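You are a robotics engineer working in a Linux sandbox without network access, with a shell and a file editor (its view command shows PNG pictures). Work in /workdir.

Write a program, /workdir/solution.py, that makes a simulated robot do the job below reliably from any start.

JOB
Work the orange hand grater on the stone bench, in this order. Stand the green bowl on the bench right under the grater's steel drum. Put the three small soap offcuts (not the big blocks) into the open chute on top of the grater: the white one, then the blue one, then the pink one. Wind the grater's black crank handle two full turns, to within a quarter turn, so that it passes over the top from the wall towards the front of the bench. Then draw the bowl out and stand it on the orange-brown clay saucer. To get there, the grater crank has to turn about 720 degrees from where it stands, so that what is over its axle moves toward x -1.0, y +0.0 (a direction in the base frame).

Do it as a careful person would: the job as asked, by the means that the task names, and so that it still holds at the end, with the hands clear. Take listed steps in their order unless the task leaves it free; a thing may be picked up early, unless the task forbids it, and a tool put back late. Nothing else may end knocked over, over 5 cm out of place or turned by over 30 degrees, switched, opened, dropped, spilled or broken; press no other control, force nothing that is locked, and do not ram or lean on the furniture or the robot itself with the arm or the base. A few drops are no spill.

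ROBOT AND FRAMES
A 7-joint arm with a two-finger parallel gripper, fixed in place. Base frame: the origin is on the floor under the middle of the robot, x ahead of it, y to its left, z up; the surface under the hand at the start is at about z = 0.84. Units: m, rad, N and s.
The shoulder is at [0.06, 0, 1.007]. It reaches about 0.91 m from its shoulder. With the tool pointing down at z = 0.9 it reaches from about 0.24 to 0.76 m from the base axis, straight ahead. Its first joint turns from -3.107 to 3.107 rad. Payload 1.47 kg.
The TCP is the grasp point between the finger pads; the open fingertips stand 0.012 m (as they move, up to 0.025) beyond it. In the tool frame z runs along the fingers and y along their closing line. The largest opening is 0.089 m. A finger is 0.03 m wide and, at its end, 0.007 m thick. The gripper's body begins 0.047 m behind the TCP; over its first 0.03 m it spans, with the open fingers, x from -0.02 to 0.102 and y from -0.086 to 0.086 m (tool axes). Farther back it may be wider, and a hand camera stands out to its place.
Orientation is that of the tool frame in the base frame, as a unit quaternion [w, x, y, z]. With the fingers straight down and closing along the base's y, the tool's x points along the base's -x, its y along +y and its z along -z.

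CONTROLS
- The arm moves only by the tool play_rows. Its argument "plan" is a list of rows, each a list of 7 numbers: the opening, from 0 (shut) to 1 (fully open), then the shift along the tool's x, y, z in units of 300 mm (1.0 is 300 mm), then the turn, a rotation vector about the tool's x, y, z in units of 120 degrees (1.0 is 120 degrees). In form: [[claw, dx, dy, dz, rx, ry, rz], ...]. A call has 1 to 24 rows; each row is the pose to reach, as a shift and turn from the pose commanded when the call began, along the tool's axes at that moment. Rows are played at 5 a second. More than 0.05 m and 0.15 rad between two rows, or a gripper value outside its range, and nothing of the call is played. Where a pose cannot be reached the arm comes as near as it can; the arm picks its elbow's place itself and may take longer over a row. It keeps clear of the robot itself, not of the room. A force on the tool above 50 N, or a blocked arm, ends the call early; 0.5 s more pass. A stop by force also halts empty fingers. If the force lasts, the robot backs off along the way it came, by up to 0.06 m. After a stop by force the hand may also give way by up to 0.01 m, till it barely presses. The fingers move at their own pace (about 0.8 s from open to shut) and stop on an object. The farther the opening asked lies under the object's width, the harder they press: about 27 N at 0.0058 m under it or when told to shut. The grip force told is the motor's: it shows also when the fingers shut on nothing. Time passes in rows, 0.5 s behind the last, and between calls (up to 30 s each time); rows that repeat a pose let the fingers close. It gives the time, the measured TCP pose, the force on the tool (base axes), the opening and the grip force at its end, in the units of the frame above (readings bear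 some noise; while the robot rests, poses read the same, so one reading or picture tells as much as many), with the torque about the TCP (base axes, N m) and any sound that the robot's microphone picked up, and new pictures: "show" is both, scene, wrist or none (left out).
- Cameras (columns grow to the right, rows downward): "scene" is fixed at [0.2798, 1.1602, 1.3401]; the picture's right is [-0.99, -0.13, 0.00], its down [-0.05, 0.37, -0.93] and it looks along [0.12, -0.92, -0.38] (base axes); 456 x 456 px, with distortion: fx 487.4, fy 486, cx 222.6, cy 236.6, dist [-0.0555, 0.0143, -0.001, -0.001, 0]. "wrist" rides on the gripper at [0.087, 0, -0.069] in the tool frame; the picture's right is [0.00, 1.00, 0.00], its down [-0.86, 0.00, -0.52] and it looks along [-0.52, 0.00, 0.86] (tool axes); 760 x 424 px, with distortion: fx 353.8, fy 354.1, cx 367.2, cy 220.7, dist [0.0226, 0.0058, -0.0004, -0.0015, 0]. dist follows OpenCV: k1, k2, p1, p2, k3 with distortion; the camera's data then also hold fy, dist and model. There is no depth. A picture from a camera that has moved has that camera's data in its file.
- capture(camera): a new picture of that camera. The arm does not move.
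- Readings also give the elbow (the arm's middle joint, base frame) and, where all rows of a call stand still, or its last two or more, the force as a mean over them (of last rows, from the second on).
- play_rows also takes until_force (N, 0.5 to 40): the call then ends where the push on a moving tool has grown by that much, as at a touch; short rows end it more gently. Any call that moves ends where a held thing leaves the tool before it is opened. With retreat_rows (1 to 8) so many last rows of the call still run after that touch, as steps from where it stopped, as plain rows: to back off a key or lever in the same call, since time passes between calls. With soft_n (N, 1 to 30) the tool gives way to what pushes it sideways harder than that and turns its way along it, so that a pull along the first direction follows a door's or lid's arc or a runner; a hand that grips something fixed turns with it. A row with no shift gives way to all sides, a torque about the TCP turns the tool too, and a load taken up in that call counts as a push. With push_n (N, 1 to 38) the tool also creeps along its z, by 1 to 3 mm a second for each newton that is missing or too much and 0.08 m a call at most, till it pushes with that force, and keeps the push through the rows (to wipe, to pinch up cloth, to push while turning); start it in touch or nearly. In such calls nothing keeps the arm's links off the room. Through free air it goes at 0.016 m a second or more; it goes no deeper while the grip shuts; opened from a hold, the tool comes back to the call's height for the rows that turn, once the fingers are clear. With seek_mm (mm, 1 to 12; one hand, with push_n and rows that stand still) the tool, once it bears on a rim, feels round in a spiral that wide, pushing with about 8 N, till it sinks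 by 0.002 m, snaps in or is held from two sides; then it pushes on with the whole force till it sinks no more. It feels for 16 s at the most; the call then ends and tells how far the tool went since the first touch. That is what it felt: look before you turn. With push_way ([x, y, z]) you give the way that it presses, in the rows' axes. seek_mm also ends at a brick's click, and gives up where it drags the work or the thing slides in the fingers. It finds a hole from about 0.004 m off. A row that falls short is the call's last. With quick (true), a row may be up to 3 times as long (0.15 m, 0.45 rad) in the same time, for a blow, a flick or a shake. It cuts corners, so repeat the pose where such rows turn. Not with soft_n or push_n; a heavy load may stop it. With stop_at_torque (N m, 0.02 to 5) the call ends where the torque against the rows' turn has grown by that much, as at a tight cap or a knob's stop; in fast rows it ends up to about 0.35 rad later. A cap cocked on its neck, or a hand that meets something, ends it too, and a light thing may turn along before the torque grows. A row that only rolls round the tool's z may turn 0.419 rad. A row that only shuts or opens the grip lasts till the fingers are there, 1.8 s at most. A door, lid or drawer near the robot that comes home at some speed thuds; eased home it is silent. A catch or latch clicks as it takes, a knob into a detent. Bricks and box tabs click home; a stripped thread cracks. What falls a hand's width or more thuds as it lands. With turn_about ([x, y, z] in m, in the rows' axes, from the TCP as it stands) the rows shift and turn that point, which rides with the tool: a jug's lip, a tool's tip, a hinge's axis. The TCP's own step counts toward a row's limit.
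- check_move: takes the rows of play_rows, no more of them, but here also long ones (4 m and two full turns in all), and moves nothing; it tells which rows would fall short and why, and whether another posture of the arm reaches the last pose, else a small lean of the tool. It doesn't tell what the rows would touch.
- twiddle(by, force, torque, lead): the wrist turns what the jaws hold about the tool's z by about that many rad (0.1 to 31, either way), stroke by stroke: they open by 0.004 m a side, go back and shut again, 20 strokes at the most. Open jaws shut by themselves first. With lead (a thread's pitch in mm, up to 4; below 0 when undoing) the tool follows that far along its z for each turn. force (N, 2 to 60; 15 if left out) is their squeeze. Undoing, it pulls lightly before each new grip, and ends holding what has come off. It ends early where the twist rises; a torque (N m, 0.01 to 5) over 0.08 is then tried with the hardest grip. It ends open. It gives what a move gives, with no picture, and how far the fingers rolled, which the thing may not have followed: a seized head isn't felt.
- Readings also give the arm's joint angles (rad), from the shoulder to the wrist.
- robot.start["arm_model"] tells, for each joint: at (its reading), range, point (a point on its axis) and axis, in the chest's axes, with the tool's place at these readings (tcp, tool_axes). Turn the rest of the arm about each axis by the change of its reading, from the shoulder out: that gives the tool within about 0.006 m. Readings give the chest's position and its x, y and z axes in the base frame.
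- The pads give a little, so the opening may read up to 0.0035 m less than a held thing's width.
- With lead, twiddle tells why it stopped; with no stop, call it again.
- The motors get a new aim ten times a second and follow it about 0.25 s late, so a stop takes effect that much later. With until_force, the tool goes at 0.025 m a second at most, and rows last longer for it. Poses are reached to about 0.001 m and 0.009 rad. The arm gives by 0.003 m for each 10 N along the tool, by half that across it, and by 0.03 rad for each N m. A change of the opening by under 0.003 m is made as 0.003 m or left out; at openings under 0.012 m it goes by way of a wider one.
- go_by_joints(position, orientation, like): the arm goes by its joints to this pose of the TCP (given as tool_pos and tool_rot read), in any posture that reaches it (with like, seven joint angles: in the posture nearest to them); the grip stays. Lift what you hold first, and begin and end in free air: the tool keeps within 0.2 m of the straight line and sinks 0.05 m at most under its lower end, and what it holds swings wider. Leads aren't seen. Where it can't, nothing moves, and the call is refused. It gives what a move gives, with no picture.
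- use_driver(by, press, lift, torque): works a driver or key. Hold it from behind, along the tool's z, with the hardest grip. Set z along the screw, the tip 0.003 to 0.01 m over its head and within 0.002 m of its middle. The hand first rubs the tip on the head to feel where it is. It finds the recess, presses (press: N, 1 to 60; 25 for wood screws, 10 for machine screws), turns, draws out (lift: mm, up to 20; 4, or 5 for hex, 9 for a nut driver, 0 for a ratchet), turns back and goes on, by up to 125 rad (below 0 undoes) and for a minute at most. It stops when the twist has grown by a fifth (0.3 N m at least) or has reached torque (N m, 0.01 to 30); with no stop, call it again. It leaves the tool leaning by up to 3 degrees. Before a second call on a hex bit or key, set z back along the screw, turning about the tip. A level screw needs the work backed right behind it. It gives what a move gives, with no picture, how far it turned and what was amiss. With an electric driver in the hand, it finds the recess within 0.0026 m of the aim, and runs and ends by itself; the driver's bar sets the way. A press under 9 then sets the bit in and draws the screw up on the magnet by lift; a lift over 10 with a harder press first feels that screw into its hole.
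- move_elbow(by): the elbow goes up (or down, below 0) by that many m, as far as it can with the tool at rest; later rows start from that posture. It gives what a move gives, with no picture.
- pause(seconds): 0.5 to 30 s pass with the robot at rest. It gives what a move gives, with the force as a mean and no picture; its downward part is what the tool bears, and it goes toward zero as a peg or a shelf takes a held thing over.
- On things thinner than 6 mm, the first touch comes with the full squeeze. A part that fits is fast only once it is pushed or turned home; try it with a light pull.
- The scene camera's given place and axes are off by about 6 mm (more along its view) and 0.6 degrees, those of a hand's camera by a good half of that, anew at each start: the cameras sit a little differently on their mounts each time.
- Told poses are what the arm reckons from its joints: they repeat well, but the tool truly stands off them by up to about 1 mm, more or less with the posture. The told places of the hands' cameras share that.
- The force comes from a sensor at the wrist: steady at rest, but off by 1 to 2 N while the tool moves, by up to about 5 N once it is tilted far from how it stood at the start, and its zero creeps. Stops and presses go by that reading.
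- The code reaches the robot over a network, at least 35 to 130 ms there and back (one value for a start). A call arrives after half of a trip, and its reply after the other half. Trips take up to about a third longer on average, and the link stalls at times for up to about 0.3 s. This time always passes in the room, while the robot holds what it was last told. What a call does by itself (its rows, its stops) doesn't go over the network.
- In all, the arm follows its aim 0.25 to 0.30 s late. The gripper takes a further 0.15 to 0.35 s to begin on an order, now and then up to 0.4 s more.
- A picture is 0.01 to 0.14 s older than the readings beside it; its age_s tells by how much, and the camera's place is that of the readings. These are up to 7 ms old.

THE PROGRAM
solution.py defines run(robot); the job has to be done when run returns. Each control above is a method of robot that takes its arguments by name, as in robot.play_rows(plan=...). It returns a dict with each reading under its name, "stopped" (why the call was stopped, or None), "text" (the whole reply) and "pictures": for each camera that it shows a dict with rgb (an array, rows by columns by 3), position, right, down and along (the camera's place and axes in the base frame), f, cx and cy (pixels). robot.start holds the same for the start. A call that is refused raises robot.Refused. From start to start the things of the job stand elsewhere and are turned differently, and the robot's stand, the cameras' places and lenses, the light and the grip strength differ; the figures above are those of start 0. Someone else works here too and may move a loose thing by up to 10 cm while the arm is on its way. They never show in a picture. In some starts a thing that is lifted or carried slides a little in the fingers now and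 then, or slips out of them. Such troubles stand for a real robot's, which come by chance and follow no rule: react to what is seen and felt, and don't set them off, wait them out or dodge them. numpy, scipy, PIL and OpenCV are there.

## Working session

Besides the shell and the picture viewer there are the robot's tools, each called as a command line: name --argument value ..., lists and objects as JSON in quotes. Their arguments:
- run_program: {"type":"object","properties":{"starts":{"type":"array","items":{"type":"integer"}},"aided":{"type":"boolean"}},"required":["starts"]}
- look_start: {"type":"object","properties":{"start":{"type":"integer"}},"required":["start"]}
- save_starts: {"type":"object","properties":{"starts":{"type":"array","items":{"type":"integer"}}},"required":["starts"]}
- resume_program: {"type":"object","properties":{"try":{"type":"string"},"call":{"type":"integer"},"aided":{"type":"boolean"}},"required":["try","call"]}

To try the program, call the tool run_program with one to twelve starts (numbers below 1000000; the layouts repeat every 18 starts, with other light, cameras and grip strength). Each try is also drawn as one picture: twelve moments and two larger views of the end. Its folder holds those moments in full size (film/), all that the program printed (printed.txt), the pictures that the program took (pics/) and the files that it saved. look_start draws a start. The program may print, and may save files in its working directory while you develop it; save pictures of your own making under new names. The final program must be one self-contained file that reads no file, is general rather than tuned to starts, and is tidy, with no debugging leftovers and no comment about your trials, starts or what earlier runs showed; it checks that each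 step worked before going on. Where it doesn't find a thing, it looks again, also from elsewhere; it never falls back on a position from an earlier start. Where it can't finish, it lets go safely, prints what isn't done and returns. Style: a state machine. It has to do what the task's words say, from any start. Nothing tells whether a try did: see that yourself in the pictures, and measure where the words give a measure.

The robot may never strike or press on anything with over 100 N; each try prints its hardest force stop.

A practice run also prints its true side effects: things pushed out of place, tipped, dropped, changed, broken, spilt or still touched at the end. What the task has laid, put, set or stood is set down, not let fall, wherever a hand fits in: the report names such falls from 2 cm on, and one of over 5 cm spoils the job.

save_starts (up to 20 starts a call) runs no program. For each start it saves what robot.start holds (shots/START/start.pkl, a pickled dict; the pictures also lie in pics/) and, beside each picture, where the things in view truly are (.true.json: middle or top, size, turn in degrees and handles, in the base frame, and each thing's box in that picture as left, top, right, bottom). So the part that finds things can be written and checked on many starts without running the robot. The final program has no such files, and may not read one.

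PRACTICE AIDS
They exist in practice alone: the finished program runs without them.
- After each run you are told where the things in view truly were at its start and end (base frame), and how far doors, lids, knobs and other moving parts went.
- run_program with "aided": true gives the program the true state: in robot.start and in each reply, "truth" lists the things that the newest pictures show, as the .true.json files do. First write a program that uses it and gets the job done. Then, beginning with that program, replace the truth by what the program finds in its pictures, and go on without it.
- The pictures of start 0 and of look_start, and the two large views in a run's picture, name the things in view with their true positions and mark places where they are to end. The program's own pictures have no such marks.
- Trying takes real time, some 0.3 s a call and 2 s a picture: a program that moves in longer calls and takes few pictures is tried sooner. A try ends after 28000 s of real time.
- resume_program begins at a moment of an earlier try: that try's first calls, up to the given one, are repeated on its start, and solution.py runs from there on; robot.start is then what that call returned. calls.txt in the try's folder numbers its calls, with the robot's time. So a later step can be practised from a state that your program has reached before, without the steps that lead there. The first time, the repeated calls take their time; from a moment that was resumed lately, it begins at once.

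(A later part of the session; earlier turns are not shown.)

run_program --starts '[18,19,20,21,22,23,24,25,26]' --aided true

```text
start 18: the program ran to its end; ended at 24 s after 15 calls; force stops 0; side effects: none; picture: runs/005_start18/film.png
truly, at the start (base frame, m): grating bowl middle [0.352, 0.266, 0.87], turned -150.0 degrees; grater bowl spot top [0.596, 0.17, 0.84], turned 90.0 degrees; soap offcut middle [0.518, 0.536, 0.848], turned 177.0 degrees; grater chute top [0.626, 0.17, 1.089], turned 90.0 degrees; soap offcut middle [0.315, -0.026, 0.849], turned -140.0 degrees; soap offcut middle [0.578, -0.052, 0.851], turned -5.0 degrees; grater crank middle [0.63, 0.162, 1.04], turned to -0.0 degrees (shut 0.0, open 360.0); drip dish middle [0.363, 0.538, 0.847], turned 167.0 degrees
truly, at the end (base frame, m): grating bowl middle [0.352, 0.266, 0.87], turned -150.0 degrees; grater bowl spot top [0.596, 0.17, 0.84], turned 90.0 degrees; soap offcut middle [0.518, 0.536, 0.848], turned 177.0 degrees; soap offcut middle [0.315, -0.026, 0.849], turned -140.0 degrees; soap offcut middle [0.578, -0.052, 0.851], turned -5.0 degrees; grater crank middle [0.63, 0.162, 1.04], turned to -0.0 degrees (shut 0.0, open 360.0); drip dish middle [0.363, 0.538, 0.847], turned 167.0 degrees; doser gate lever middle [0.609, -0.115, 1.092], turned to -0.0 degrees (shut 0.0, open 60.0); doser lever middle [0.693, -0.232, 1.203], turned to -0.0 degrees (shut 0.0, open 46.0); powder pot middle [0.316, -0.14, 0.88], turned 90.0 degrees; powder cup middle [0.336, -0.25, 0.88], turned 90.0 degrees
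truly, parts that move: grater crank turns from 0 (shut) to 360 (open) degrees: -0 at the start, -0 to -0 on the way, -0 at the end; doser gate lever turns from 0 (shut) to 60 (open) degrees: -0 at the start, -0 to -0 on the way, -0 at the end; doser lever turns from 0 (shut) to 46 (open) degrees: -0 at the start, -0 to -0 on the way, -0 at the end; soap press lever turns from 0 (shut) to 82 (open) degrees: -0 at the start, -0 to -0 on the way, -0 at the end; melter valve turns from 0 (shut) to 90 (open) degrees: 0 at the start, 0 to 0 on the way, 0 at the end
g0 0.08 1 None [-0.23 -0.1   0.12 -0.01  0.41  0.03 -0.3 ] [-0.089 -0.948  0.433  2.34  -0.07   0.531  0.447]
g1 0.091 1 None [ 0.01 -0.01 -0.01  0.   -0.01 -0.    0.01] [ 0.949 -0.454 -0.763  1.904  0.361  0.876 -0.888]
g2 0.079 1 None [ 0. -0. -0.  0.  0. -0. -0.] [ 0.443 -0.213 -0.028  1.78  -0.328  0.962  0.525]
g3 0.081 1 None [-0.    0.01  0.01 -0.   -0.    0.01 -0.  ] [ 0.51   0.091  0.363  1.45  -1.014  1.585  1.545]
s0.27 0.011 3 None [-0.02 -0.01  0.01  0.02  0.   -0.01  0.  ] [ 0.857  0.37   0.443  0.764 -0.595  1.843  1.042]
s0.0 0.064 1 None [-0.09 -0.01  0.05  0.01  0.04 -0.01 -0.03] [ 0.539 -0.469  0.056  1.717 -0.215  1.527  0.562]
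s-0.25 0.157 1 None [-0.02  0.    0.01  0.    0.01 -0.   -0.  ] [ 0.506 -0.705 -0.391  1.806 -0.309  1.55   0.079]

start 19: the program ran to its end; ended at 21 s after 13 calls; force stops 0; side effects: none; picture: runs/005_start19/film.png
truly, at the start (base frame, m): grating bowl middle [0.327, 0.214, 0.87], turned -33.0 degrees; grater bowl spot top [0.596, 0.22, 0.84], turned 90.0 degrees; soap offcut middle [0.567, 0.533, 0.848], turned 96.0 degrees; grater chute top [0.626, 0.22, 1.089], turned 90.0 degrees; soap offcut middle [0.394, -0.105, 0.849], turned -3.0 degrees; soap offcut middle [0.438, -0.175, 0.851], turned -12.0 degrees; grater crank middle [0.63, 0.212, 1.04], turned to -0.0 degrees (shut 0.0, open 360.0); drip dish middle [0.353, 0.418, 0.847], turned -153.0 degrees; doser gate lever middle [0.609, -0.065, 1.092], turned to -0.0 degrees (shut 0.0, open 60.0)
truly, at the end (base frame, m): grating bowl middle [0.327, 0.214, 0.87], turned -33.0 degrees; grater bowl spot top [0.596, 0.22, 0.84], turned 90.0 degrees; soap offcut middle [0.567, 0.533, 0.848], turned 96.0 degrees; soap offcut middle [0.394, -0.105, 0.849], turned -3.0 degrees; soap offcut middle [0.438, -0.175, 0.851], turned -12.0 degrees; grater crank middle [0.63, 0.212, 1.04], turned to -0.0 degrees (shut 0.0, open 360.0); drip dish middle [0.353, 0.418, 0.847], turned -153.0 degrees; doser gate lever middle [0.609, -0.065, 1.092], turned to -0.0 degrees (shut 0.0, open 60.0); doser lever middle [0.693, -0.182, 1.203], turned to -0.0 degrees (shut 0.0, open 46.0); powder pot middle [0.316, -0.09, 0.88], turned 90.0 degrees; powder cup middle [0.336, -0.2, 0.88], turned 90.0 degrees
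truly, parts that move: grater crank turns from 0 (shut) to 360 (open) degrees: -0 at the start, -0 to -0 on the way, -0 at the end; doser gate lever turns from 0 (shut) to 60 (open) degrees: -0 at the start, -0 to -0 on the way, -0 at the end; doser lever turns from 0 (shut) to 46 (open) degrees: -0 at the start, -0 to -0 on the way, -0 at the end; soap press lever turns from 0 (shut) to 82 (open) degrees: -0 at the start, -0 to -0 on the way, -0 at the end
g0 0.065 1 None [-0.16 -0.08  0.09  0.01  0.26 -0.02 -0.19] [-0.047 -0.86   0.506  2.253 -0.23   0.576  0.658]
g1 0.091 1 None [ 0.01 -0.   -0.01 -0.   -0.01  0.    0.  ] [ 1.026 -0.442 -0.724  1.927  0.304  0.784 -0.775]
g2 0.079 1 None [-0.  0.  0. -0. -0.  0. -0.] [ 0.578 -0.143 -0.054  1.703 -0.391  0.998  0.639]
g3 0.079 1 None [-0.    0.    0.01 -0.   -0.    0.    0.01] [ 0.759  0.246  0.201  1.248 -1.033  1.681  1.541]
s0.27 no route -1.0
s0.0 0.095 1 None [-0.05  0.    0.03 -0.    0.02 -0.   -0.02] [ 0.78  -0.375 -0.007  1.641 -0.304  1.552  0.73 ]
s-0.25 0.148 1 None [-0.01  0.    0.    0.    0.   -0.   -0.  ] [ 0.712 -0.735 -0.368  1.817 -0.403  1.59   0.284]

start 20: the program ran to its end; ended at 26 s after 15 calls; force stops 0; side effects: none; picture: runs/005_start20/film.png
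truly, at the start (base frame, m): grating bowl middle [0.307, 0.161, 0.87], turned -12.0 degrees; grater bowl spot top [0.596, 0.17, 0.84], turned 90.0 degrees; soap offcut middle [0.433, 0.489, 0.848], turned 19.0 degrees; grater chute top [0.626, 0.17, 1.089], turned 90.0 degrees; soap offcut middle [0.342, -0.031, 0.849], turned 101.0 degrees; soap offcut middle [0.463, -0.094, 0.851], turned -102.0 degrees; grater crank middle [0.63, 0.162, 1.04], turned to -0.0 degrees (shut 0.0, open 360.0); drip dish middle [0.329, 0.359, 0.847], turned -54.0 degrees; doser gate lever middle [0.609, -0.115, 1.092], turned to -0.0 degrees (shut 0.0, open 60.0)
truly, at the end (base frame, m): grating bowl middle [0.307, 0.161, 0.87], turned -12.0 degrees; grater bowl spot top [0.596, 0.17, 0.84], turned 90.0 degrees; soap offcut middle [0.433, 0.489, 0.848], turned 19.0 degrees; soap offcut middle [0.342, -0.031, 0.849], turned 101.0 degrees; soap offcut middle [0.463, -0.094, 0.851], turned -102.0 degrees; grater crank middle [0.63, 0.162, 1.04], turned to -0.0 degrees (shut 0.0, open 360.0); drip dish middle [0.329, 0.359, 0.847], turned -54.0 degrees; doser gate lever middle [0.609, -0.115, 1.092], turned to -0.0 degrees (shut 0.0, open 60.0); doser lever middle [0.693, -0.232, 1.203], turned to -0.0 degrees (shut 0.0, open 46.0); powder pot middle [0.316, -0.14, 0.88], turned 90.0 degrees; powder cup middle [0.336, -0.25, 0.88], turned 90.0 degrees
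truly, parts that move: grater crank turns from 0 (shut) to 360 (open) degrees: -0 at the start, -0 to -0 on the way, -0 at the end; doser gate lever turns from 0 (shut) to 60 (open) degrees: -0 at the start, -0 to -0 on the way, -0 at the end; doser lever turns from 0 (shut) to 46 (open) degrees: -0 at the start, -0 to -0 on the way, -0 at the end; soap press lever turns from 0 (shut) to 82 (open) degrees: -0 at the start, -0 to -0 on the way, -0 at the end; melter valve turns from 0 (shut) to 90 (open) degrees: 0 at the start, 0 to 0 on the way, 0 at the end
g0 0.063 1 None [-0.14 -0.06  0.08 -0.01  0.26  0.01 -0.19] [-0.072 -0.944  0.421  2.346 -0.093  0.527  0.461]
g1 0.091 1 None [ 0.02 -0.02 -0.01  0.01 -0.02 -0.01  0.01] [ 0.967 -0.457 -0.775  1.899  0.342  0.876 -0.874]
g2 0.079 1 None [ 0.01  0.01 -0.01 -0.01  0.    0.01 -0.01] [ 0.461 -0.222 -0.04   1.791 -0.335  0.949  0.532]
g3 0.082 1 None [-0.01  0.    0.01  0.   -0.01 -0.    0.  ] [ 0.531  0.093  0.344  1.445 -1.009  1.59   1.536]
s0.27 0.011 3 None [-0.01 -0.    0.01  0.   -0.   -0.    0.01] [ 0.853  0.354  0.429  0.789 -0.583  1.827  1.037]
s0.0 0.062 1 None [-0.09 -0.    0.06  0.    0.04 -0.01 -0.03] [ 0.565 -0.476  0.042  1.724 -0.227  1.527  0.572]
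s-0.25 0.158 1 None [-0.01  0.01  0.   -0.    0.    0.   -0.01] [ 0.522 -0.714 -0.394  1.812 -0.318  1.55   0.099]

start 21: the program ran to its end; ended at 22 s after 15 calls; force stops 0; side effects: none; picture: runs/005_start21/film.png
truly, at the start (base frame, m): grating bowl middle [0.441, 0.101, 0.87], turned 134.0 degrees; grater bowl spot top [0.506, -0.266, 0.84], turned 45.0 degrees; soap offcut middle [0.6, 0.07, 0.848], turned 150.0 degrees; grater chute top [0.527, -0.287, 1.089], turned 45.0 degrees; soap offcut middle [0.288, -0.226, 0.849], turned -64.0 degrees; soap offcut middle [0.378, -0.002, 0.851], turned 142.0 degrees; grater crank middle [0.525, -0.296, 1.04], turned to -0.0 degrees (shut 0.0, open 360.0); drip dish middle [0.669, 0.201, 0.847], turned -151.0 degrees; doser gate lever middle [0.314, -0.476, 1.092], turned to -0.0 degrees (shut 0.0, open 60.0); doser lever middle [0.29, -0.618, 1.203], turned to -0.0 degrees (shut 0.0, open 46.0)
truly, at the end (base frame, m): grating bowl middle [0.441, 0.101, 0.87], turned 134.0 degrees; grater bowl spot top [0.506, -0.266, 0.84], turned 45.0 degrees; soap offcut middle [0.6, 0.07, 0.848], turned 150.0 degrees; soap offcut middle [0.288, -0.226, 0.849], turned -64.0 degrees; soap offcut middle [0.378, -0.002, 0.851], turned 142.0 degrees; grater crank middle [0.525, -0.296, 1.04], turned to -0.0 degrees (shut 0.0, open 360.0); drip dish middle [0.669, 0.201, 0.847], turned -151.0 degrees; doser gate lever middle [0.314, -0.476, 1.092], turned to -0.0 degrees (shut 0.0, open 60.0); doser lever middle [0.29, -0.618, 1.203], turned to -0.0 degrees (shut 0.0, open 46.0); powder pot middle [0.089, -0.287, 0.88], turned 45.0 degrees; powder cup middle [0.025, -0.379, 0.88], turned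 45.0 degrees
truly, parts that move: grater crank turns from 0 (shut) to 360 (open) degrees: -0 at the start, -0 to -0 on the way, -0 at the end; doser gate lever turns from 0 (shut) to 60 (open) degrees: -0 at the start, -0 to -0 on the way, -0 at the end; doser lever turns from 0 (shut) to 46 (open) degrees: -0 at the start, -0 to -0 on the way, -0 at the end; soap press lever turns from 0 (shut) to 82 (open) degrees: -0 at the start, -0 to -0 on the way, -0 at the end; melter valve turns from 0 (shut) to 90 (open) degrees: 0 at the start, 0 to 0 on the way, 0 at the end
g0 0.058 1 None [-0.03 -0.    0.01  0.01  0.03 -0.03 -0.02] [-0.173 -0.979  0.019  2.368 -0.827  0.826  0.906]
g1 0.091 1 None [-0.01  0.01  0.    0.01  0.01 -0.01  0.  ] [ 0.675 -1.056 -0.89   1.946 -0.522  1.014 -0.326]
g2 0.079 1 None [ 0.   -0.   -0.   -0.    0.    0.   -0.01] [ 0.298 -0.447 -0.539  1.902 -0.634  1.065  0.677]
g3 0.082 1 None [ 0.  0. -0. -0. -0.  0.  0.] [ 0.18  -0.105 -0.122  1.667 -0.993  1.548  1.546]
s0.27 0.066 1 None [ 0.02 -0.01 -0.02  0.02  0.   -0.01  0.  ] [ 0.33   0.08   0.007  1.141 -0.398  1.712  1.025]
s0.0 0.088 1 None [-0.03  0.01  0.01 -0.    0.02 -0.   -0.02] [ 0.246 -0.649 -0.211  1.806 -0.454  1.651  0.735]
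s-0.25 0.156 1 None [-0.01  0.01  0.   -0.    0.01 -0.   -0.  ] [ 0.187 -0.977 -0.487  1.778 -0.661  1.798  0.295]

start 22: the program ran to its end; ended at 19 s after 13 calls; force stops 0; side effects: none; picture: runs/005_start22/film.png
truly, at the start (base frame, m): grating bowl middle [0.418, -0.3, 0.87], turned -16.0 degrees; grater bowl spot top [0.27, -0.596, 0.84], turned 0.0 degrees; soap offcut middle [0.372, -0.549, 0.848], turned -53.0 degrees; grater chute top [0.27, -0.626, 1.089], turned 0.0 degrees; soap offcut middle [0.218, -0.411, 0.849], turned 174.0 degrees; soap offcut middle [-0.005, -0.466, 0.851], turned 153.0 degrees; grater crank middle [0.262, -0.63, 1.04], turned to -0.0 degrees (shut 0.0, open 360.0); drip dish middle [0.659, -0.309, 0.847], turned -153.0 degrees
truly, at the end (base frame, m): grating bowl middle [0.418, -0.3, 0.87], turned -16.0 degrees; grater bowl spot top [0.27, -0.596, 0.84], turned 0.0 degrees; soap offcut middle [0.372, -0.549, 0.848], turned -53.0 degrees; soap offcut middle [0.218, -0.411, 0.849], turned 174.0 degrees; soap offcut middle [-0.005, -0.466, 0.851], turned 153.0 degrees; grater crank middle [0.262, -0.63, 1.04], turned to -0.0 degrees (shut 0.0, open 360.0); drip dish middle [0.659, -0.309, 0.847], turned -153.0 degrees; doser gate lever middle [-0.015, -0.609, 1.092], turned to -0.0 degrees (shut 0.0, open 60.0); doser lever middle [-0.132, -0.693, 1.203], turned to -0.0 degrees (shut 0.0, open 46.0); powder pot middle [-0.04, -0.316, 0.88], turned 0.0 degrees; powder cup middle [-0.15, -0.336, 0.88], turned 0.0 degrees
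truly, parts that move: grater crank turns from 0 (shut) to 360 (open) degrees: -0 at the start, -0 to -0 on the way, -0 at the end; doser gate lever turns from 0 (shut) to 60 (open) degrees: -0 at the start, -0 to -0 on the way, -0 at the end; doser lever turns from 0 (shut) to 46 (open) degrees: -0 at the start, -0 to -0 on the way, -0 at the end; soap press lever turns from 0 (shut) to 82 (open) degrees: -0 at the start, -0 to -0 on the way, -0 at the end
g0 0.034 1 None [-0.03 -0.    0.02  0.    0.02 -0.01 -0.01] [-0.778 -0.555 -0.084  2.105 -1.079  0.803  1.162]
g1 0.091 1 None [-0.01  0.02 -0.    0.    0.02 -0.   -0.01] [ 0.22  -0.778 -1.18   1.712 -0.424  0.843 -0.361]
g2 0.079 1 None [ 0.02  0.02 -0.04 -0.01  0.04  0.01 -0.02] [ 0.014  0.061 -1.189  1.534 -0.255  0.956  0.494]
g3 0.061 1 None [ 0.01 -0.   -0.01  0.01 -0.   -0.01  0.  ] [-0.075  0.602 -1.194  1.114 -0.339  1.36   1.196]
s0.27 no route -1.0
s0.0 0.078 1 None [ 0.04 -0.02 -0.01 -0.   -0.03  0.02  0.01] [ 0.463 -0.534 -0.838  1.484 -0.819  1.759  0.965]
s-0.25 0.123 1 None [ 0.   -0.01  0.    0.01 -0.   -0.    0.  ] [ 0.103 -0.984 -0.595  1.628 -1.016  1.963  0.651]

start 23: the program ran to its end; ended at 23 s after 15 calls; force stops 0; side effects: none; picture: runs/005_start23/film.png
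truly, at the start (base frame, m): grating bowl middle [0.439, -0.067, 0.87], turned 24.0 degrees; grater bowl spot top [0.577, -0.337, 0.84], turned 45.0 degrees; soap offcut middle [0.514, -0.262, 0.848], turned 74.0 degrees; grater chute top [0.598, -0.358, 1.089], turned 45.0 degrees; soap offcut middle [0.207, -0.269, 0.849], turned 160.0 degrees; soap offcut middle [0.359, -0.344, 0.851], turned -3.0 degrees; grater crank middle [0.596, -0.367, 1.04], turned to -0.0 degrees (shut 0.0, open 360.0); drip dish middle [0.632, 0.093, 0.847], turned 130.0 degrees; doser gate lever middle [0.384, -0.547, 1.092], turned to -0.0 degrees (shut 0.0, open 60.0)
truly, at the end (base frame, m): grating bowl middle [0.439, -0.067, 0.87], turned 24.0 degrees; grater bowl spot top [0.577, -0.337, 0.84], turned 45.0 degrees; soap offcut middle [0.514, -0.262, 0.848], turned 74.0 degrees; soap offcut middle [0.207, -0.269, 0.849], turned 160.0 degrees; soap offcut middle [0.359, -0.344, 0.851], turned -3.0 degrees; grater crank middle [0.596, -0.367, 1.04], turned to -0.0 degrees (shut 0.0, open 360.0); drip dish middle [0.632, 0.093, 0.847], turned 130.0 degrees; doser gate lever middle [0.384, -0.547, 1.092], turned to -0.0 degrees (shut 0.0, open 60.0); doser lever middle [0.361, -0.689, 1.203], turned to -0.0 degrees (shut 0.0, open 46.0); powder pot middle [0.16, -0.358, 0.88], turned 45.0 degrees; powder cup middle [0.096, -0.45, 0.88], turned 45.0 degrees
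truly, parts that move: grater crank turns from 0 (shut) to 360 (open) degrees: -0 at the start, -0 to -0 on the way, -0 at the end; doser gate lever turns from 0 (shut) to 60 (open) degrees: -0 at the start, -0 to -0 on the way, -0 at the end; doser lever turns from 0 (shut) to 46 (open) degrees: -0 at the start, -0 to -0 on the way, -0 at the end; soap press lever turns from 0 (shut) to 82 (open) degrees: -0 at the start, -0 to -0 on the way, -0 at the end; melter valve turns from 0 (shut) to 90 (open) degrees: 0 at the start, 0 to 0 on the way, 0 at the end
g0 0.067 1 None [ 0. -0. -0. -0.  0.  0. -0.] [-0.168 -0.688 -0.148  2.224 -0.963  0.627  0.953]
g1 0.091 1 None [-0.01  0.02 -0.    0.    0.02 -0.01 -0.01] [ 0.946 -0.876 -1.182  1.637 -0.422  0.97  -0.485]
g2 0.079 1 None [ 0.03 -0.   -0.03 -0.01  0.    0.01 -0.  ] [ 0.682 -0.126 -1.108  1.618 -0.396  0.944  0.454]
g3 0.083 1 None [ 0.   -0.01  0.    0.01 -0.   -0.    0.  ] [ 0.628  0.241 -0.908  1.388 -0.761  1.311  1.346]
s0.27 0.019 2 None [ 0.01  0.01 -0.03  0.    0.01 -0.   -0.  ] [ 0.623  0.38  -0.792  0.843 -0.005  1.679  0.693]
s0.0 0.056 1 None [ 0.03 -0.01 -0.01 -0.01 -0.02  0.02  0.01] [ 0.759 -0.546 -0.658  1.607 -0.668  1.644  0.744]
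s-0.25 0.13 1 None [ 0.    0.01 -0.   -0.    0.    0.   -0.  ] [ 0.574 -0.904 -0.705  1.588 -0.86   1.787  0.356]

start 24: the program ran to its end; ended at 21 s after 13 calls; force stops 0; side effects: none; picture: runs/005_start24/film.png
truly, at the start (base frame, m): grating bowl middle [0.395, 0.379, 0.87], turned -157.0 degrees; grater bowl spot top [0.596, 0.27, 0.84], turned 90.0 degrees; soap offcut middle [0.572, 0.417, 0.848], turned 129.0 degrees; grater chute top [0.626, 0.27, 1.089], turned 90.0 degrees; soap offcut middle [0.352, 0.232, 0.849], turned 164.0 degrees; soap offcut middle [0.267, 0.266, 0.851], turned -109.0 degrees; grater crank middle [0.63, 0.262, 1.04], turned to -0.0 degrees (shut 0.0, open 360.0); drip dish middle [0.319, 0.603, 0.847], turned -25.0 degrees; doser gate lever middle [0.609, -0.015, 1.092], turned to -0.0 degrees (shut 0.0, open 60.0); doser lever middle [0.693, -0.132, 1.203], turned to -0.0 degrees (shut 0.0, open 46.0); powder pot middle [0.316, -0.04, 0.88], turned 90.0 degrees; powder cup middle [0.336, -0.15, 0.88], turned 90.0 degrees
truly, at the end (base frame, m): grating bowl middle [0.395, 0.379, 0.87], turned -157.0 degrees; grater bowl spot top [0.596, 0.27, 0.84], turned 90.0 degrees; soap offcut middle [0.572, 0.417, 0.848], turned 129.0 degrees; soap offcut middle [0.352, 0.232, 0.849], turned 164.0 degrees; soap offcut middle [0.267, 0.266, 0.851], turned -109.0 degrees; grater crank middle [0.63, 0.262, 1.04], turned to -0.0 degrees (shut 0.0, open 360.0); drip dish middle [0.319, 0.603, 0.847], turned -25.0 degrees; doser gate lever middle [0.609, -0.015, 1.092], turned to -0.0 degrees (shut 0.0, open 60.0); doser lever middle [0.693, -0.132, 1.203], turned to -0.0 degrees (shut 0.0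, open 46.0); powder pot middle [0.316, -0.04, 0.88], turned 90.0 degrees; powder cup middle [0.336, -0.15, 0.88], turned 90.0 degrees
truly, parts that move: grater crank turns from 0 (shut) to 360 (open) degrees: -0 at the start, -0 to -0 on the way, -0 at the end; doser gate lever turns from 0 (shut) to 60 (open) degrees: -0 at the start, -0 to -0 on the way, -0 at the end; doser lever turns from 0 (shut) to 46 (open) degrees: -0 at the start, -0 to -0 on the way, -0 at the end; soap press lever turns from 0 (shut) to 82 (open) degrees: -0 at the start, -0 to -0 on the way, -0 at the end
g0 0.039 1 None [-0.02 -0.01  0.01  0.    0.02 -0.01 -0.01] [ 0.323 -0.623  0.408  2.112 -0.756  0.771  1.101]
g1 0.091 1 None [ 0.   -0.   -0.   -0.   -0.01  0.01  0.01] [ 1.379 -0.524 -0.885  1.929 -0.01   0.688 -0.492]
g2 0.079 1 None [ 0.01 -0.   -0.01  0.   -0.   -0.   -0.  ] [ 0.97  -0.045 -0.342  1.585 -0.454  1.061  0.744]
g3 0.04 1 None [ 0.    0.01 -0.01 -0.01  0.01  0.   -0.  ] [ 1.134  0.438 -0.255  0.995 -0.887  1.689  1.47 ]
s0.27 no route -1.0
s0.0 0.063 1 None [-0.06 -0.    0.04  0.01  0.01 -0.01 -0.01] [ 1.229 -0.262 -0.267  1.513 -0.426  1.614  0.887]
s-0.25 0.131 1 None [ 0.01 -0.    0.   -0.   -0.01  0.01  0.01] [ 1.103 -0.785 -0.414  1.805 -0.586  1.689  0.567]

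start 25: the program ran to its end; ended at 23 s after 15 calls; force stops 0; side effects: none; picture: runs/005_start25/film.png
truly, at the start (base frame, m): grating bowl middle [0.429, -0.146, 0.87], turned 78.0 degrees; grater bowl spot top [0.542, -0.301, 0.84], turned 45.0 degrees; soap offcut middle [0.607, -0.084, 0.848], turned -52.0 degrees; grater chute top [0.563, -0.323, 1.089], turned 45.0 degrees; soap offcut middle [0.266, -0.314, 0.849], turned 153.0 degrees; soap offcut middle [0.308, -0.067, 0.851], turned 128.0 degrees; grater crank middle [0.56, -0.331, 1.04], turned to -0.0 degrees (shut 0.0, open 360.0); drip dish middle [0.533, 0.027, 0.847], turned -138.0 degrees; doser gate lever middle [0.349, -0.512, 1.092], turned to -0.0 degrees (shut 0.0, open 60.0)
truly, at the end (base frame, m): grating bowl middle [0.429, -0.146, 0.87], turned 78.0 degrees; grater bowl spot top [0.542, -0.301, 0.84], turned 45.0 degrees; soap offcut middle [0.607, -0.084, 0.848], turned -52.0 degrees; soap offcut middle [0.266, -0.314, 0.849], turned 153.0 degrees; soap offcut middle [0.308, -0.067, 0.851], turned 128.0 degrees; grater crank middle [0.56, -0.331, 1.04], turned to -0.0 degrees (shut 0.0, open 360.0); drip dish middle [0.533, 0.027, 0.847], turned -138.0 degrees; doser gate lever middle [0.349, -0.512, 1.092], turned to -0.0 degrees (shut 0.0, open 60.0); doser lever middle [0.325, -0.654, 1.203], turned to -0.0 degrees (shut 0.0, open 46.0); powder pot middle [0.124, -0.322, 0.88], turned 45.0 degrees; powder cup middle [0.061, -0.414, 0.88], turned 45.0 degrees
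truly, parts that move: grater crank turns from 0 (shut) to 360 (open) degrees: -0 at the start, -0 to -0 on the way, -0 at the end; doser gate lever turns from 0 (shut) to 60 (open) degrees: -0 at the start, -0 to -0 on the way, -0 at the end; doser lever turns from 0 (shut) to 46 (open) degrees: -0 at the start, -0 to -0 on the way, -0 at the end; soap press lever turns from 0 (shut) to 82 (open) degrees: -0 at the start, -0 to -0 on the way, -0 at the end; melter valve turns from 0 (shut) to 90 (open) degrees: 0 at the start, 0 to 0 on the way, 0 at the end
g0 0.072 1 None [-0.01 -0.    0.    0.01  0.   -0.01  0.  ] [-0.216 -0.833 -0.042  2.307 -0.86   0.705  0.902]
g1 0.091 1 None [-0.    0.    0.   -0.   -0.    0.01  0.01] [ 0.763 -0.923 -1.031  1.815 -0.428  0.953 -0.436]
g2 0.079 1 None [ 0.01  0.   -0.01 -0.    0.01  0.   -0.01] [ 0.377 -0.297 -0.702  1.773 -0.546  0.997  0.583]
g3 0.082 1 None [ 0.   -0.   -0.    0.01 -0.   -0.    0.  ] [ 0.314  0.028 -0.363  1.531 -0.962  1.468  1.482]
s0.27 0.047 1 None [ 0.02  0.01 -0.03 -0.01  0.01  0.   -0.  ] [ 0.407  0.166 -0.204  1.047 -0.335  1.676  0.911]
s0.0 0.076 1 None [-0.04  0.    0.02  0.    0.02 -0.01 -0.01] [ 0.344 -0.548 -0.358  1.719 -0.489  1.606  0.686]
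s-0.25 0.149 1 None [-0.02  0.01  0.    0.    0.01 -0.01 -0.01] [ 0.267 -0.878 -0.6    1.705 -0.674  1.724  0.276]

start 26: the program ran to its end; ended at 22 s after 13 calls; force stops 0; side effects: none; picture: runs/005_start26/film.png
truly, at the start (base frame, m): grating bowl middle [0.357, 0.21, 0.87], turned 106.0 degrees; grater bowl spot top [0.646, 0.17, 0.84], turned 90.0 degrees; soap offcut middle [0.579, 0.241, 0.848], turned 112.0 degrees; soap offcut middle [0.387, 0.065, 0.849], turned -10.0 degrees; soap offcut middle [0.407, -0.045, 0.851], turned -103.0 degrees; grater crank middle [0.68, 0.162, 1.04], turned to -0.0 degrees (shut 0.0, open 360.0); drip dish middle [0.368, 0.435, 0.847], turned 127.0 degrees; doser gate lever middle [0.659, -0.115, 1.092], turned to -0.0 degrees (shut 0.0, open 60.0); powder pot middle [0.366, -0.14, 0.88], turned 90.0 degrees
truly, at the end (base frame, m): grating bowl middle [0.357, 0.21, 0.87], turned 106.0 degrees; grater bowl spot top [0.646, 0.17, 0.84], turned 90.0 degrees; soap offcut middle [0.579, 0.241, 0.848], turned 112.0 degrees; soap offcut middle [0.387, 0.065, 0.849], turned -10.0 degrees; soap offcut middle [0.407, -0.045, 0.851], turned -103.0 degrees; grater crank middle [0.68, 0.162, 1.04], turned to -0.0 degrees (shut 0.0, open 360.0); drip dish middle [0.368, 0.435, 0.847], turned 127.0 degrees; doser gate lever middle [0.659, -0.115, 1.092], turned to -0.0 degrees (shut 0.0, open 60.0); doser lever middle [0.743, -0.232, 1.203], turned to -0.0 degrees (shut 0.0, open 46.0); powder pot middle [0.366, -0.14, 0.88], turned 90.0 degrees; powder cup middle [0.386, -0.25, 0.88], turned 90.0 degrees
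truly, parts that move: grater crank turns from 0 (shut) to 360 (open) degrees: -0 at the start, -0 to -0 on the way, -0 at the end; doser gate lever turns from 0 (shut) to 60 (open) degrees: -0 at the start, -0 to -0 on the way, -0 at the end; doser lever turns from 0 (shut) to 46 (open) degrees: -0 at the start, -0 to -0 on the way, -0 at the end; soap press lever turns from 0 (shut) to 82 (open) degrees: -0 at the start, -0 to -0 on the way, -0 at the end
g0 0.038 1 None [-0.32 -0.11  0.21  0.02  0.52 -0.05 -0.38] [ 0.045 -0.726  0.321  2.253 -0.41   0.482  0.674]
g1 0.091 1 None [-0.02  0.01  0.01  0.    0.01  0.   -0.  ] [ 1.36  -0.408 -1.127  1.742  0.284  0.864 -0.864]
g2 0.079 1 None [-0.   -0.    0.    0.   -0.   -0.01 -0.01] [ 0.885 -0.065 -0.489  1.62  -0.333  0.96   0.499]
g3 0.082 1 None [ 0.01  0.   -0.01 -0.    0.   -0.   -0.  ] [ 1.012  0.227 -0.309  1.3   -0.899  1.47   1.438]
s0.27 no route -1.0
s0.0 0.102 1 None [-0.04 -0.    0.02  0.01  0.01 -0.01 -0.  ] [ 1.124 -0.38  -0.384  1.609 -0.433  1.55   0.668]
s-0.25 0.14 1 None [-0.01  0.01 -0.   -0.    0.01 -0.01 -0.01] [ 1.026 -0.735 -0.618  1.693 -0.59   1.62   0.29 ]
```

```bash
cd /workdir && ls -la . src dev runs && cat src/1_geometry.py
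```

```text
.:
total 56
drwxr-xr-x  8 agent agent  4096 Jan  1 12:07 .
drwxr-xr-x 22 root  root   4096 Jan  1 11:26 ..
drwxr-xr-x  2 agent agent  4096 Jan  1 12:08 dev
drwxr-xr-x  2 agent agent  4096 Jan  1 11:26 pics
drwxr-xr-x 14 agent agent  4096 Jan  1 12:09 runs
drwxr-xr-x 20 agent agent  4096 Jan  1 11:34 shots
-rw-r--r--  1 agent agent 22567 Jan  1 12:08 solution.py
drwxr-xr-x  2 agent agent  4096 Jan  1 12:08 src
drwxr-xr-x  3 agent agent  4096 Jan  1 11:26 start0

dev:
total 48
drwxr-xr-x 2 agent agent 4096 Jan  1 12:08 .
drwxr-xr-x 8 agent agent 4096 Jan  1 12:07 ..
-rw-r--r-- 1 agent agent 1837 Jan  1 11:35 base.py
-rw-r--r-- 1 agent agent 1049 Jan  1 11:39 cam.py
-rw-r--r-- 1 agent agent 1050 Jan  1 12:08 collect.py
-rw-r--r-- 1 agent agent 1738 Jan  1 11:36 ex1.py
-rw-r--r-- 1 agent agent 2493 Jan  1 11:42 ex2.py
-rw-r--r-- 1 agent agent  937 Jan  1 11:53 ex3.py
-rw-r--r-- 1 agent agent  648 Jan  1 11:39 mont.py
-rw-r--r-- 1 agent agent 1717 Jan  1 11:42 mot.py
-rw-r--r-- 1 agent agent  786 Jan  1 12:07 off.py
-rw-r--r-- 1 agent agent  475 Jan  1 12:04 truth.py

runs:
total 56
drwxr-xr-x 14 agent agent 4096 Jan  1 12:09 .
drwxr-xr-x  8 agent agent 4096 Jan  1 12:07 ..
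drwxr-xr-x  4 agent agent 4096 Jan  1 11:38 002_start1
drwxr-xr-x  4 agent agent 4096 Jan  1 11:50 003_start0
drwxr-xr-x  4 agent agent 4096 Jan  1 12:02 004_start0
drwxr-xr-x  4 agent agent 4096 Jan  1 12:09 005_start18
drwxr-xr-x  4 agent agent 4096 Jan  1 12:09 005_start19
drwxr-xr-x  4 agent agent 4096 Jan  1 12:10 005_start20
drwxr-xr-x  4 agent agent 4096 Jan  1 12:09 005_start21
drwxr-xr-x  4 agent agent 4096 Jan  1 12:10 005_start22
drwxr-xr-x  4 agent agent 4096 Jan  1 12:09 005_start23
drwxr-xr-x  4 agent agent 4096 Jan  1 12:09 005_start24
drwxr-xr-x  4 agent agent 4096 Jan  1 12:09 005_start25
drwxr-xr-x  4 agent agent 4096 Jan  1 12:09 005_start26

src:
total 32
drwxr-xr-x 2 agent agent  4096 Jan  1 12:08 .
drwxr-xr-x 8 agent agent  4096 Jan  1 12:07 ..
-rw-r--r-- 1 agent agent  6634 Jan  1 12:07 1_geometry.py
-rw-r--r-- 1 agent agent 11252 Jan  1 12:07 2_planning.py
-rw-r--r-- 1 agent agent  3631 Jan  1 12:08 3_arm.py
"""Grate three soap offcuts into the green bowl and stand the bowl on the saucer.

A pose is (x, y, z, yaw, pitch, lean) in the base frame. At zero angles the fingers point down
and the hand camera is on the +x side. Pitch tips the fingers about their closing line towards
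the camera's side; lean tips them along the closing line.

The grater's frame has its origin on the bench under the middle of the chute, with u towards
the wall, v to the left and h up.
"""
import itertools
from dataclasses import dataclass, replace

import cv2
import numpy as np
from scipy.ndimage import map_coordinates
from scipy.optimize import least_squares
from scipy.spatial.transform import Rotation

rad = np.radians

BENCH_Z = 0.84
FULL_OPENING = 0.089
FINGER_HALF_WIDTH = 0.015
CAMERA_PLACE = np.array([0.087, 0.0, -0.069])
CAMERA_TILT = rad(31.2)

# The grater, in its own frame.
CHUTE_OUTER = (0.041, 0.057)
CHUTE_INNER = (0.037, 0.053)
CHUTE_BOTTOM, CHUTE_TOP = 0.246, 0.274
DRUM_TOP = 0.248
SPOUT_U = -0.03
AXLE_H = 0.2
CRANK_RADIUS = 0.08
HANDLE_V = (-0.148, -0.08)
HANDLE_WIDTH = 0.026

# Keep-out boxes (u, u, v, v, h, h) of the grater and the other fittings of its bench.
FITTINGS = [
    (-0.048, 0.065, -0.058, 0.058, 0.150, 0.274),  # drum and chute
    (-0.056, 0.000, -0.026, 0.058, 0.138, 0.150),  # spout
    (-0.017, 0.017, -0.080, -0.058, 0.183, 0.217),  # hub
    (0.065, 0.190, -0.032, 0.032, 0.180, 0.250),  # neck
    (0.110, 0.190, -0.032, 0.090, 0.000, 0.180),  # post and counter
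    (0.072, 0.215, -0.068, 0.068, 0.000, 0.015),  # foot plate
    (0.000, 0.240, -0.420, -0.258, 0.220, 0.320),  # doser
    (0.000, 0.070, -0.370, -0.310, 0.170, 0.220),  # its nozzle
    (-0.035, 0.000, -0.300, -0.270, 0.235, 0.270),  # its gate lever
    (0.045, 0.240, -0.425, -0.255, 0.320, 0.620),  # its hopper
    (-0.025, 0.170, -0.420, -0.385, 0.320, 0.450),  # its lever
    (-0.029, 0.220, 0.230, 0.402, 0.000, 0.020),  # press plate
    (0.090, 0.240, 0.265, 0.365, 0.000, 0.550),  # press lever
    (-0.030, 0.240, 0.500, 0.800, 0.000, 0.270),  # melter
    (-0.140, 0.000, 0.590, 0.680, 0.080, 0.230),  # its tap
    (0.030, 0.240, -0.250, 1.500, 0.580, 0.900),  # shelf
    (0.235, 0.500, -1.500, 1.500, 0.000, 1.000),  # wall
]
WORK_AREA = (-0.43, 0.14, -0.56, 0.62)


@dataclass(frozen=True)
class Shape:
    """A convex thing: outlines of (height, half length, half width, corner radius)."""
    levels: tuple

    @property
    def height(self):
        return self.levels[-1][0]

    @property
    def half(self):
        return np.max(self.levels, axis=0)[1:3]

    @property
    def corner(self):
        return np.max(self.levels, axis=0)[3]

    @property
    def is_round(self):
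        return self.corner >= self.half[0]

    def points(self):
        angles = np.linspace(0, 2 * np.pi, 48, endpoint=False) + np.pi / 48
        c, s = np.cos(angles), np.sin(angles)
        return np.vstack([np.c_[np.sign(c) * (a - r) + r * c, np.sign(s) * (b - r) + r * s,
                                np.full(48, h)] for h, a, b, r in self.levels])


def turned_shape(*profile):
    return Shape(tuple((h, r, r, r) for h, r in profile))


def bar_shape(length, width, height, edge=0.005):
    return Shape(tuple((h, length / 2 - inset, width / 2 - inset, edge - inset)
                       for h, inset in ((0, 0.8 * edge), (0.3 * edge, 0.3 * edge), (edge, 0),
                                        (height - edge, 0), (height - 0.3 * edge, 0.3 * edge),
                                        (height, 0.8 * edge))))


OFFCUT_LENGTH, OFFCUT_WIDTH = 0.05, 0.034
OFFCUTS = ("white offcut", "blue offcut", "pink offcut")
BOWL_WALL_LEAN = rad(19)
SAUCER_FLOOR = 0.007
CUP = turned_shape((0, 0.031), (0.08, 0.0395))
BLOCK = bar_shape(0.09, 0.058, 0.036)
KINDS = {
    "bowl": ("green", turned_shape((0, 0.031), (0.01, 0.0435), (0.02, 0.0515), (0.03, 0.0575),
                                   (0.045, 0.064), (0.06, 0.069))),
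    "saucer": ("clay", turned_shape((0, 0.04), (0.013, 0.063))),
    "white offcut": ("white", bar_shape(OFFCUT_LENGTH, OFFCUT_WIDTH, 0.016)),
    "blue offcut": ("blue", bar_shape(OFFCUT_LENGTH, OFFCUT_WIDTH, 0.019)),
    "pink offcut": ("pink", bar_shape(OFFCUT_LENGTH, OFFCUT_WIDTH, 0.022)),
    "red cup": ("red", CUP),
    "blue cup": ("blue", CUP),
    "green block": ("lime", BLOCK),
    "pink block": ("pink", BLOCK),
    "white block": ("white", BLOCK),
}


def wrap(angle):
    return (angle + np.pi) % (2 * np.pi) - np.pi


def heading(angle):
    return np.array([np.cos(angle), np.sin(angle), 0.0])


def about_z(angle):
    c, s = np.cos(angle), np.sin(angle)
    return np.array([[c, -s, 0], [s, c, 0], [0, 0, 1]])


def axes(pose):
    """The tool's x, y and z as columns."""
    cp, sp, cl, sl = np.cos(pose[4]), np.sin(pose[4]), np.cos(pose[5]), np.sin(pose[5])
    lean = np.array([[1, 0, 0], [0, cl, -sl], [0, sl, cl]])
    pitch = np.array([[cp, 0, sp], [0, -1, 0], [sp, 0, -cp]])
    return about_z(pose[3]) @ lean @ pitch


def shifted(pose, shift):
    return np.r_[pose[:3] + shift, pose[3:]]


def raised(pose, height):
    return shifted(pose, (0, 0, height))


def backed(pose, distance):
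    return shifted(pose, -distance * axes(pose)[:, 2])


def pose_with(point, place, yaw, pitch=0.0, lean=0.0):
    """The pose that brings a point of the tool frame to a place."""
    pose = np.r_[place, yaw, pitch, lean]
    return shifted(pose, -axes(pose) @ point)


def viewing_pose(target, distance, yaw, slant=0.0):
    """The pose whose camera looks at a target, slanting from the vertical along the yaw."""
    along = heading(yaw) * np.sin(slant) - np.array([0, 0, np.cos(slant)])
    return pose_with(CAMERA_PLACE, target - distance * along, yaw, CAMERA_TILT + slant)


def fingertip(opening):
    """How far the fingertips stand beyond the TCP."""
    return np.sqrt(0.055 ** 2 - (opening / 2 - 0.009) ** 2) - 0.03


@dataclass(frozen=True)
class Place:
    """An upright frame: where the grater stands, or a thing's foot."""
    origin: np.ndarray
    yaw: float

    def to_base(self, *points):
        return np.squeeze(np.asarray(points, float) @ about_z(self.yaw).T + self.origin)

    def to_local(self, points):
        return (np.asarray(points, float) - self.origin) @ about_z(self.yaw)


@dataclass(frozen=True)
class Thing(Place):
    shape: Shape
    score: float = 1.0

    def distance_to(self, point):
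        return np.linalg.norm(self.origin[:2] - point[:2])

    def prism(self):
        z = self.origin[2]
        return [*self.origin[:2], z + self.shape.height / 2, self.yaw, *self.shape.half,
                self.shape.height / 2, self.shape.corner]
```

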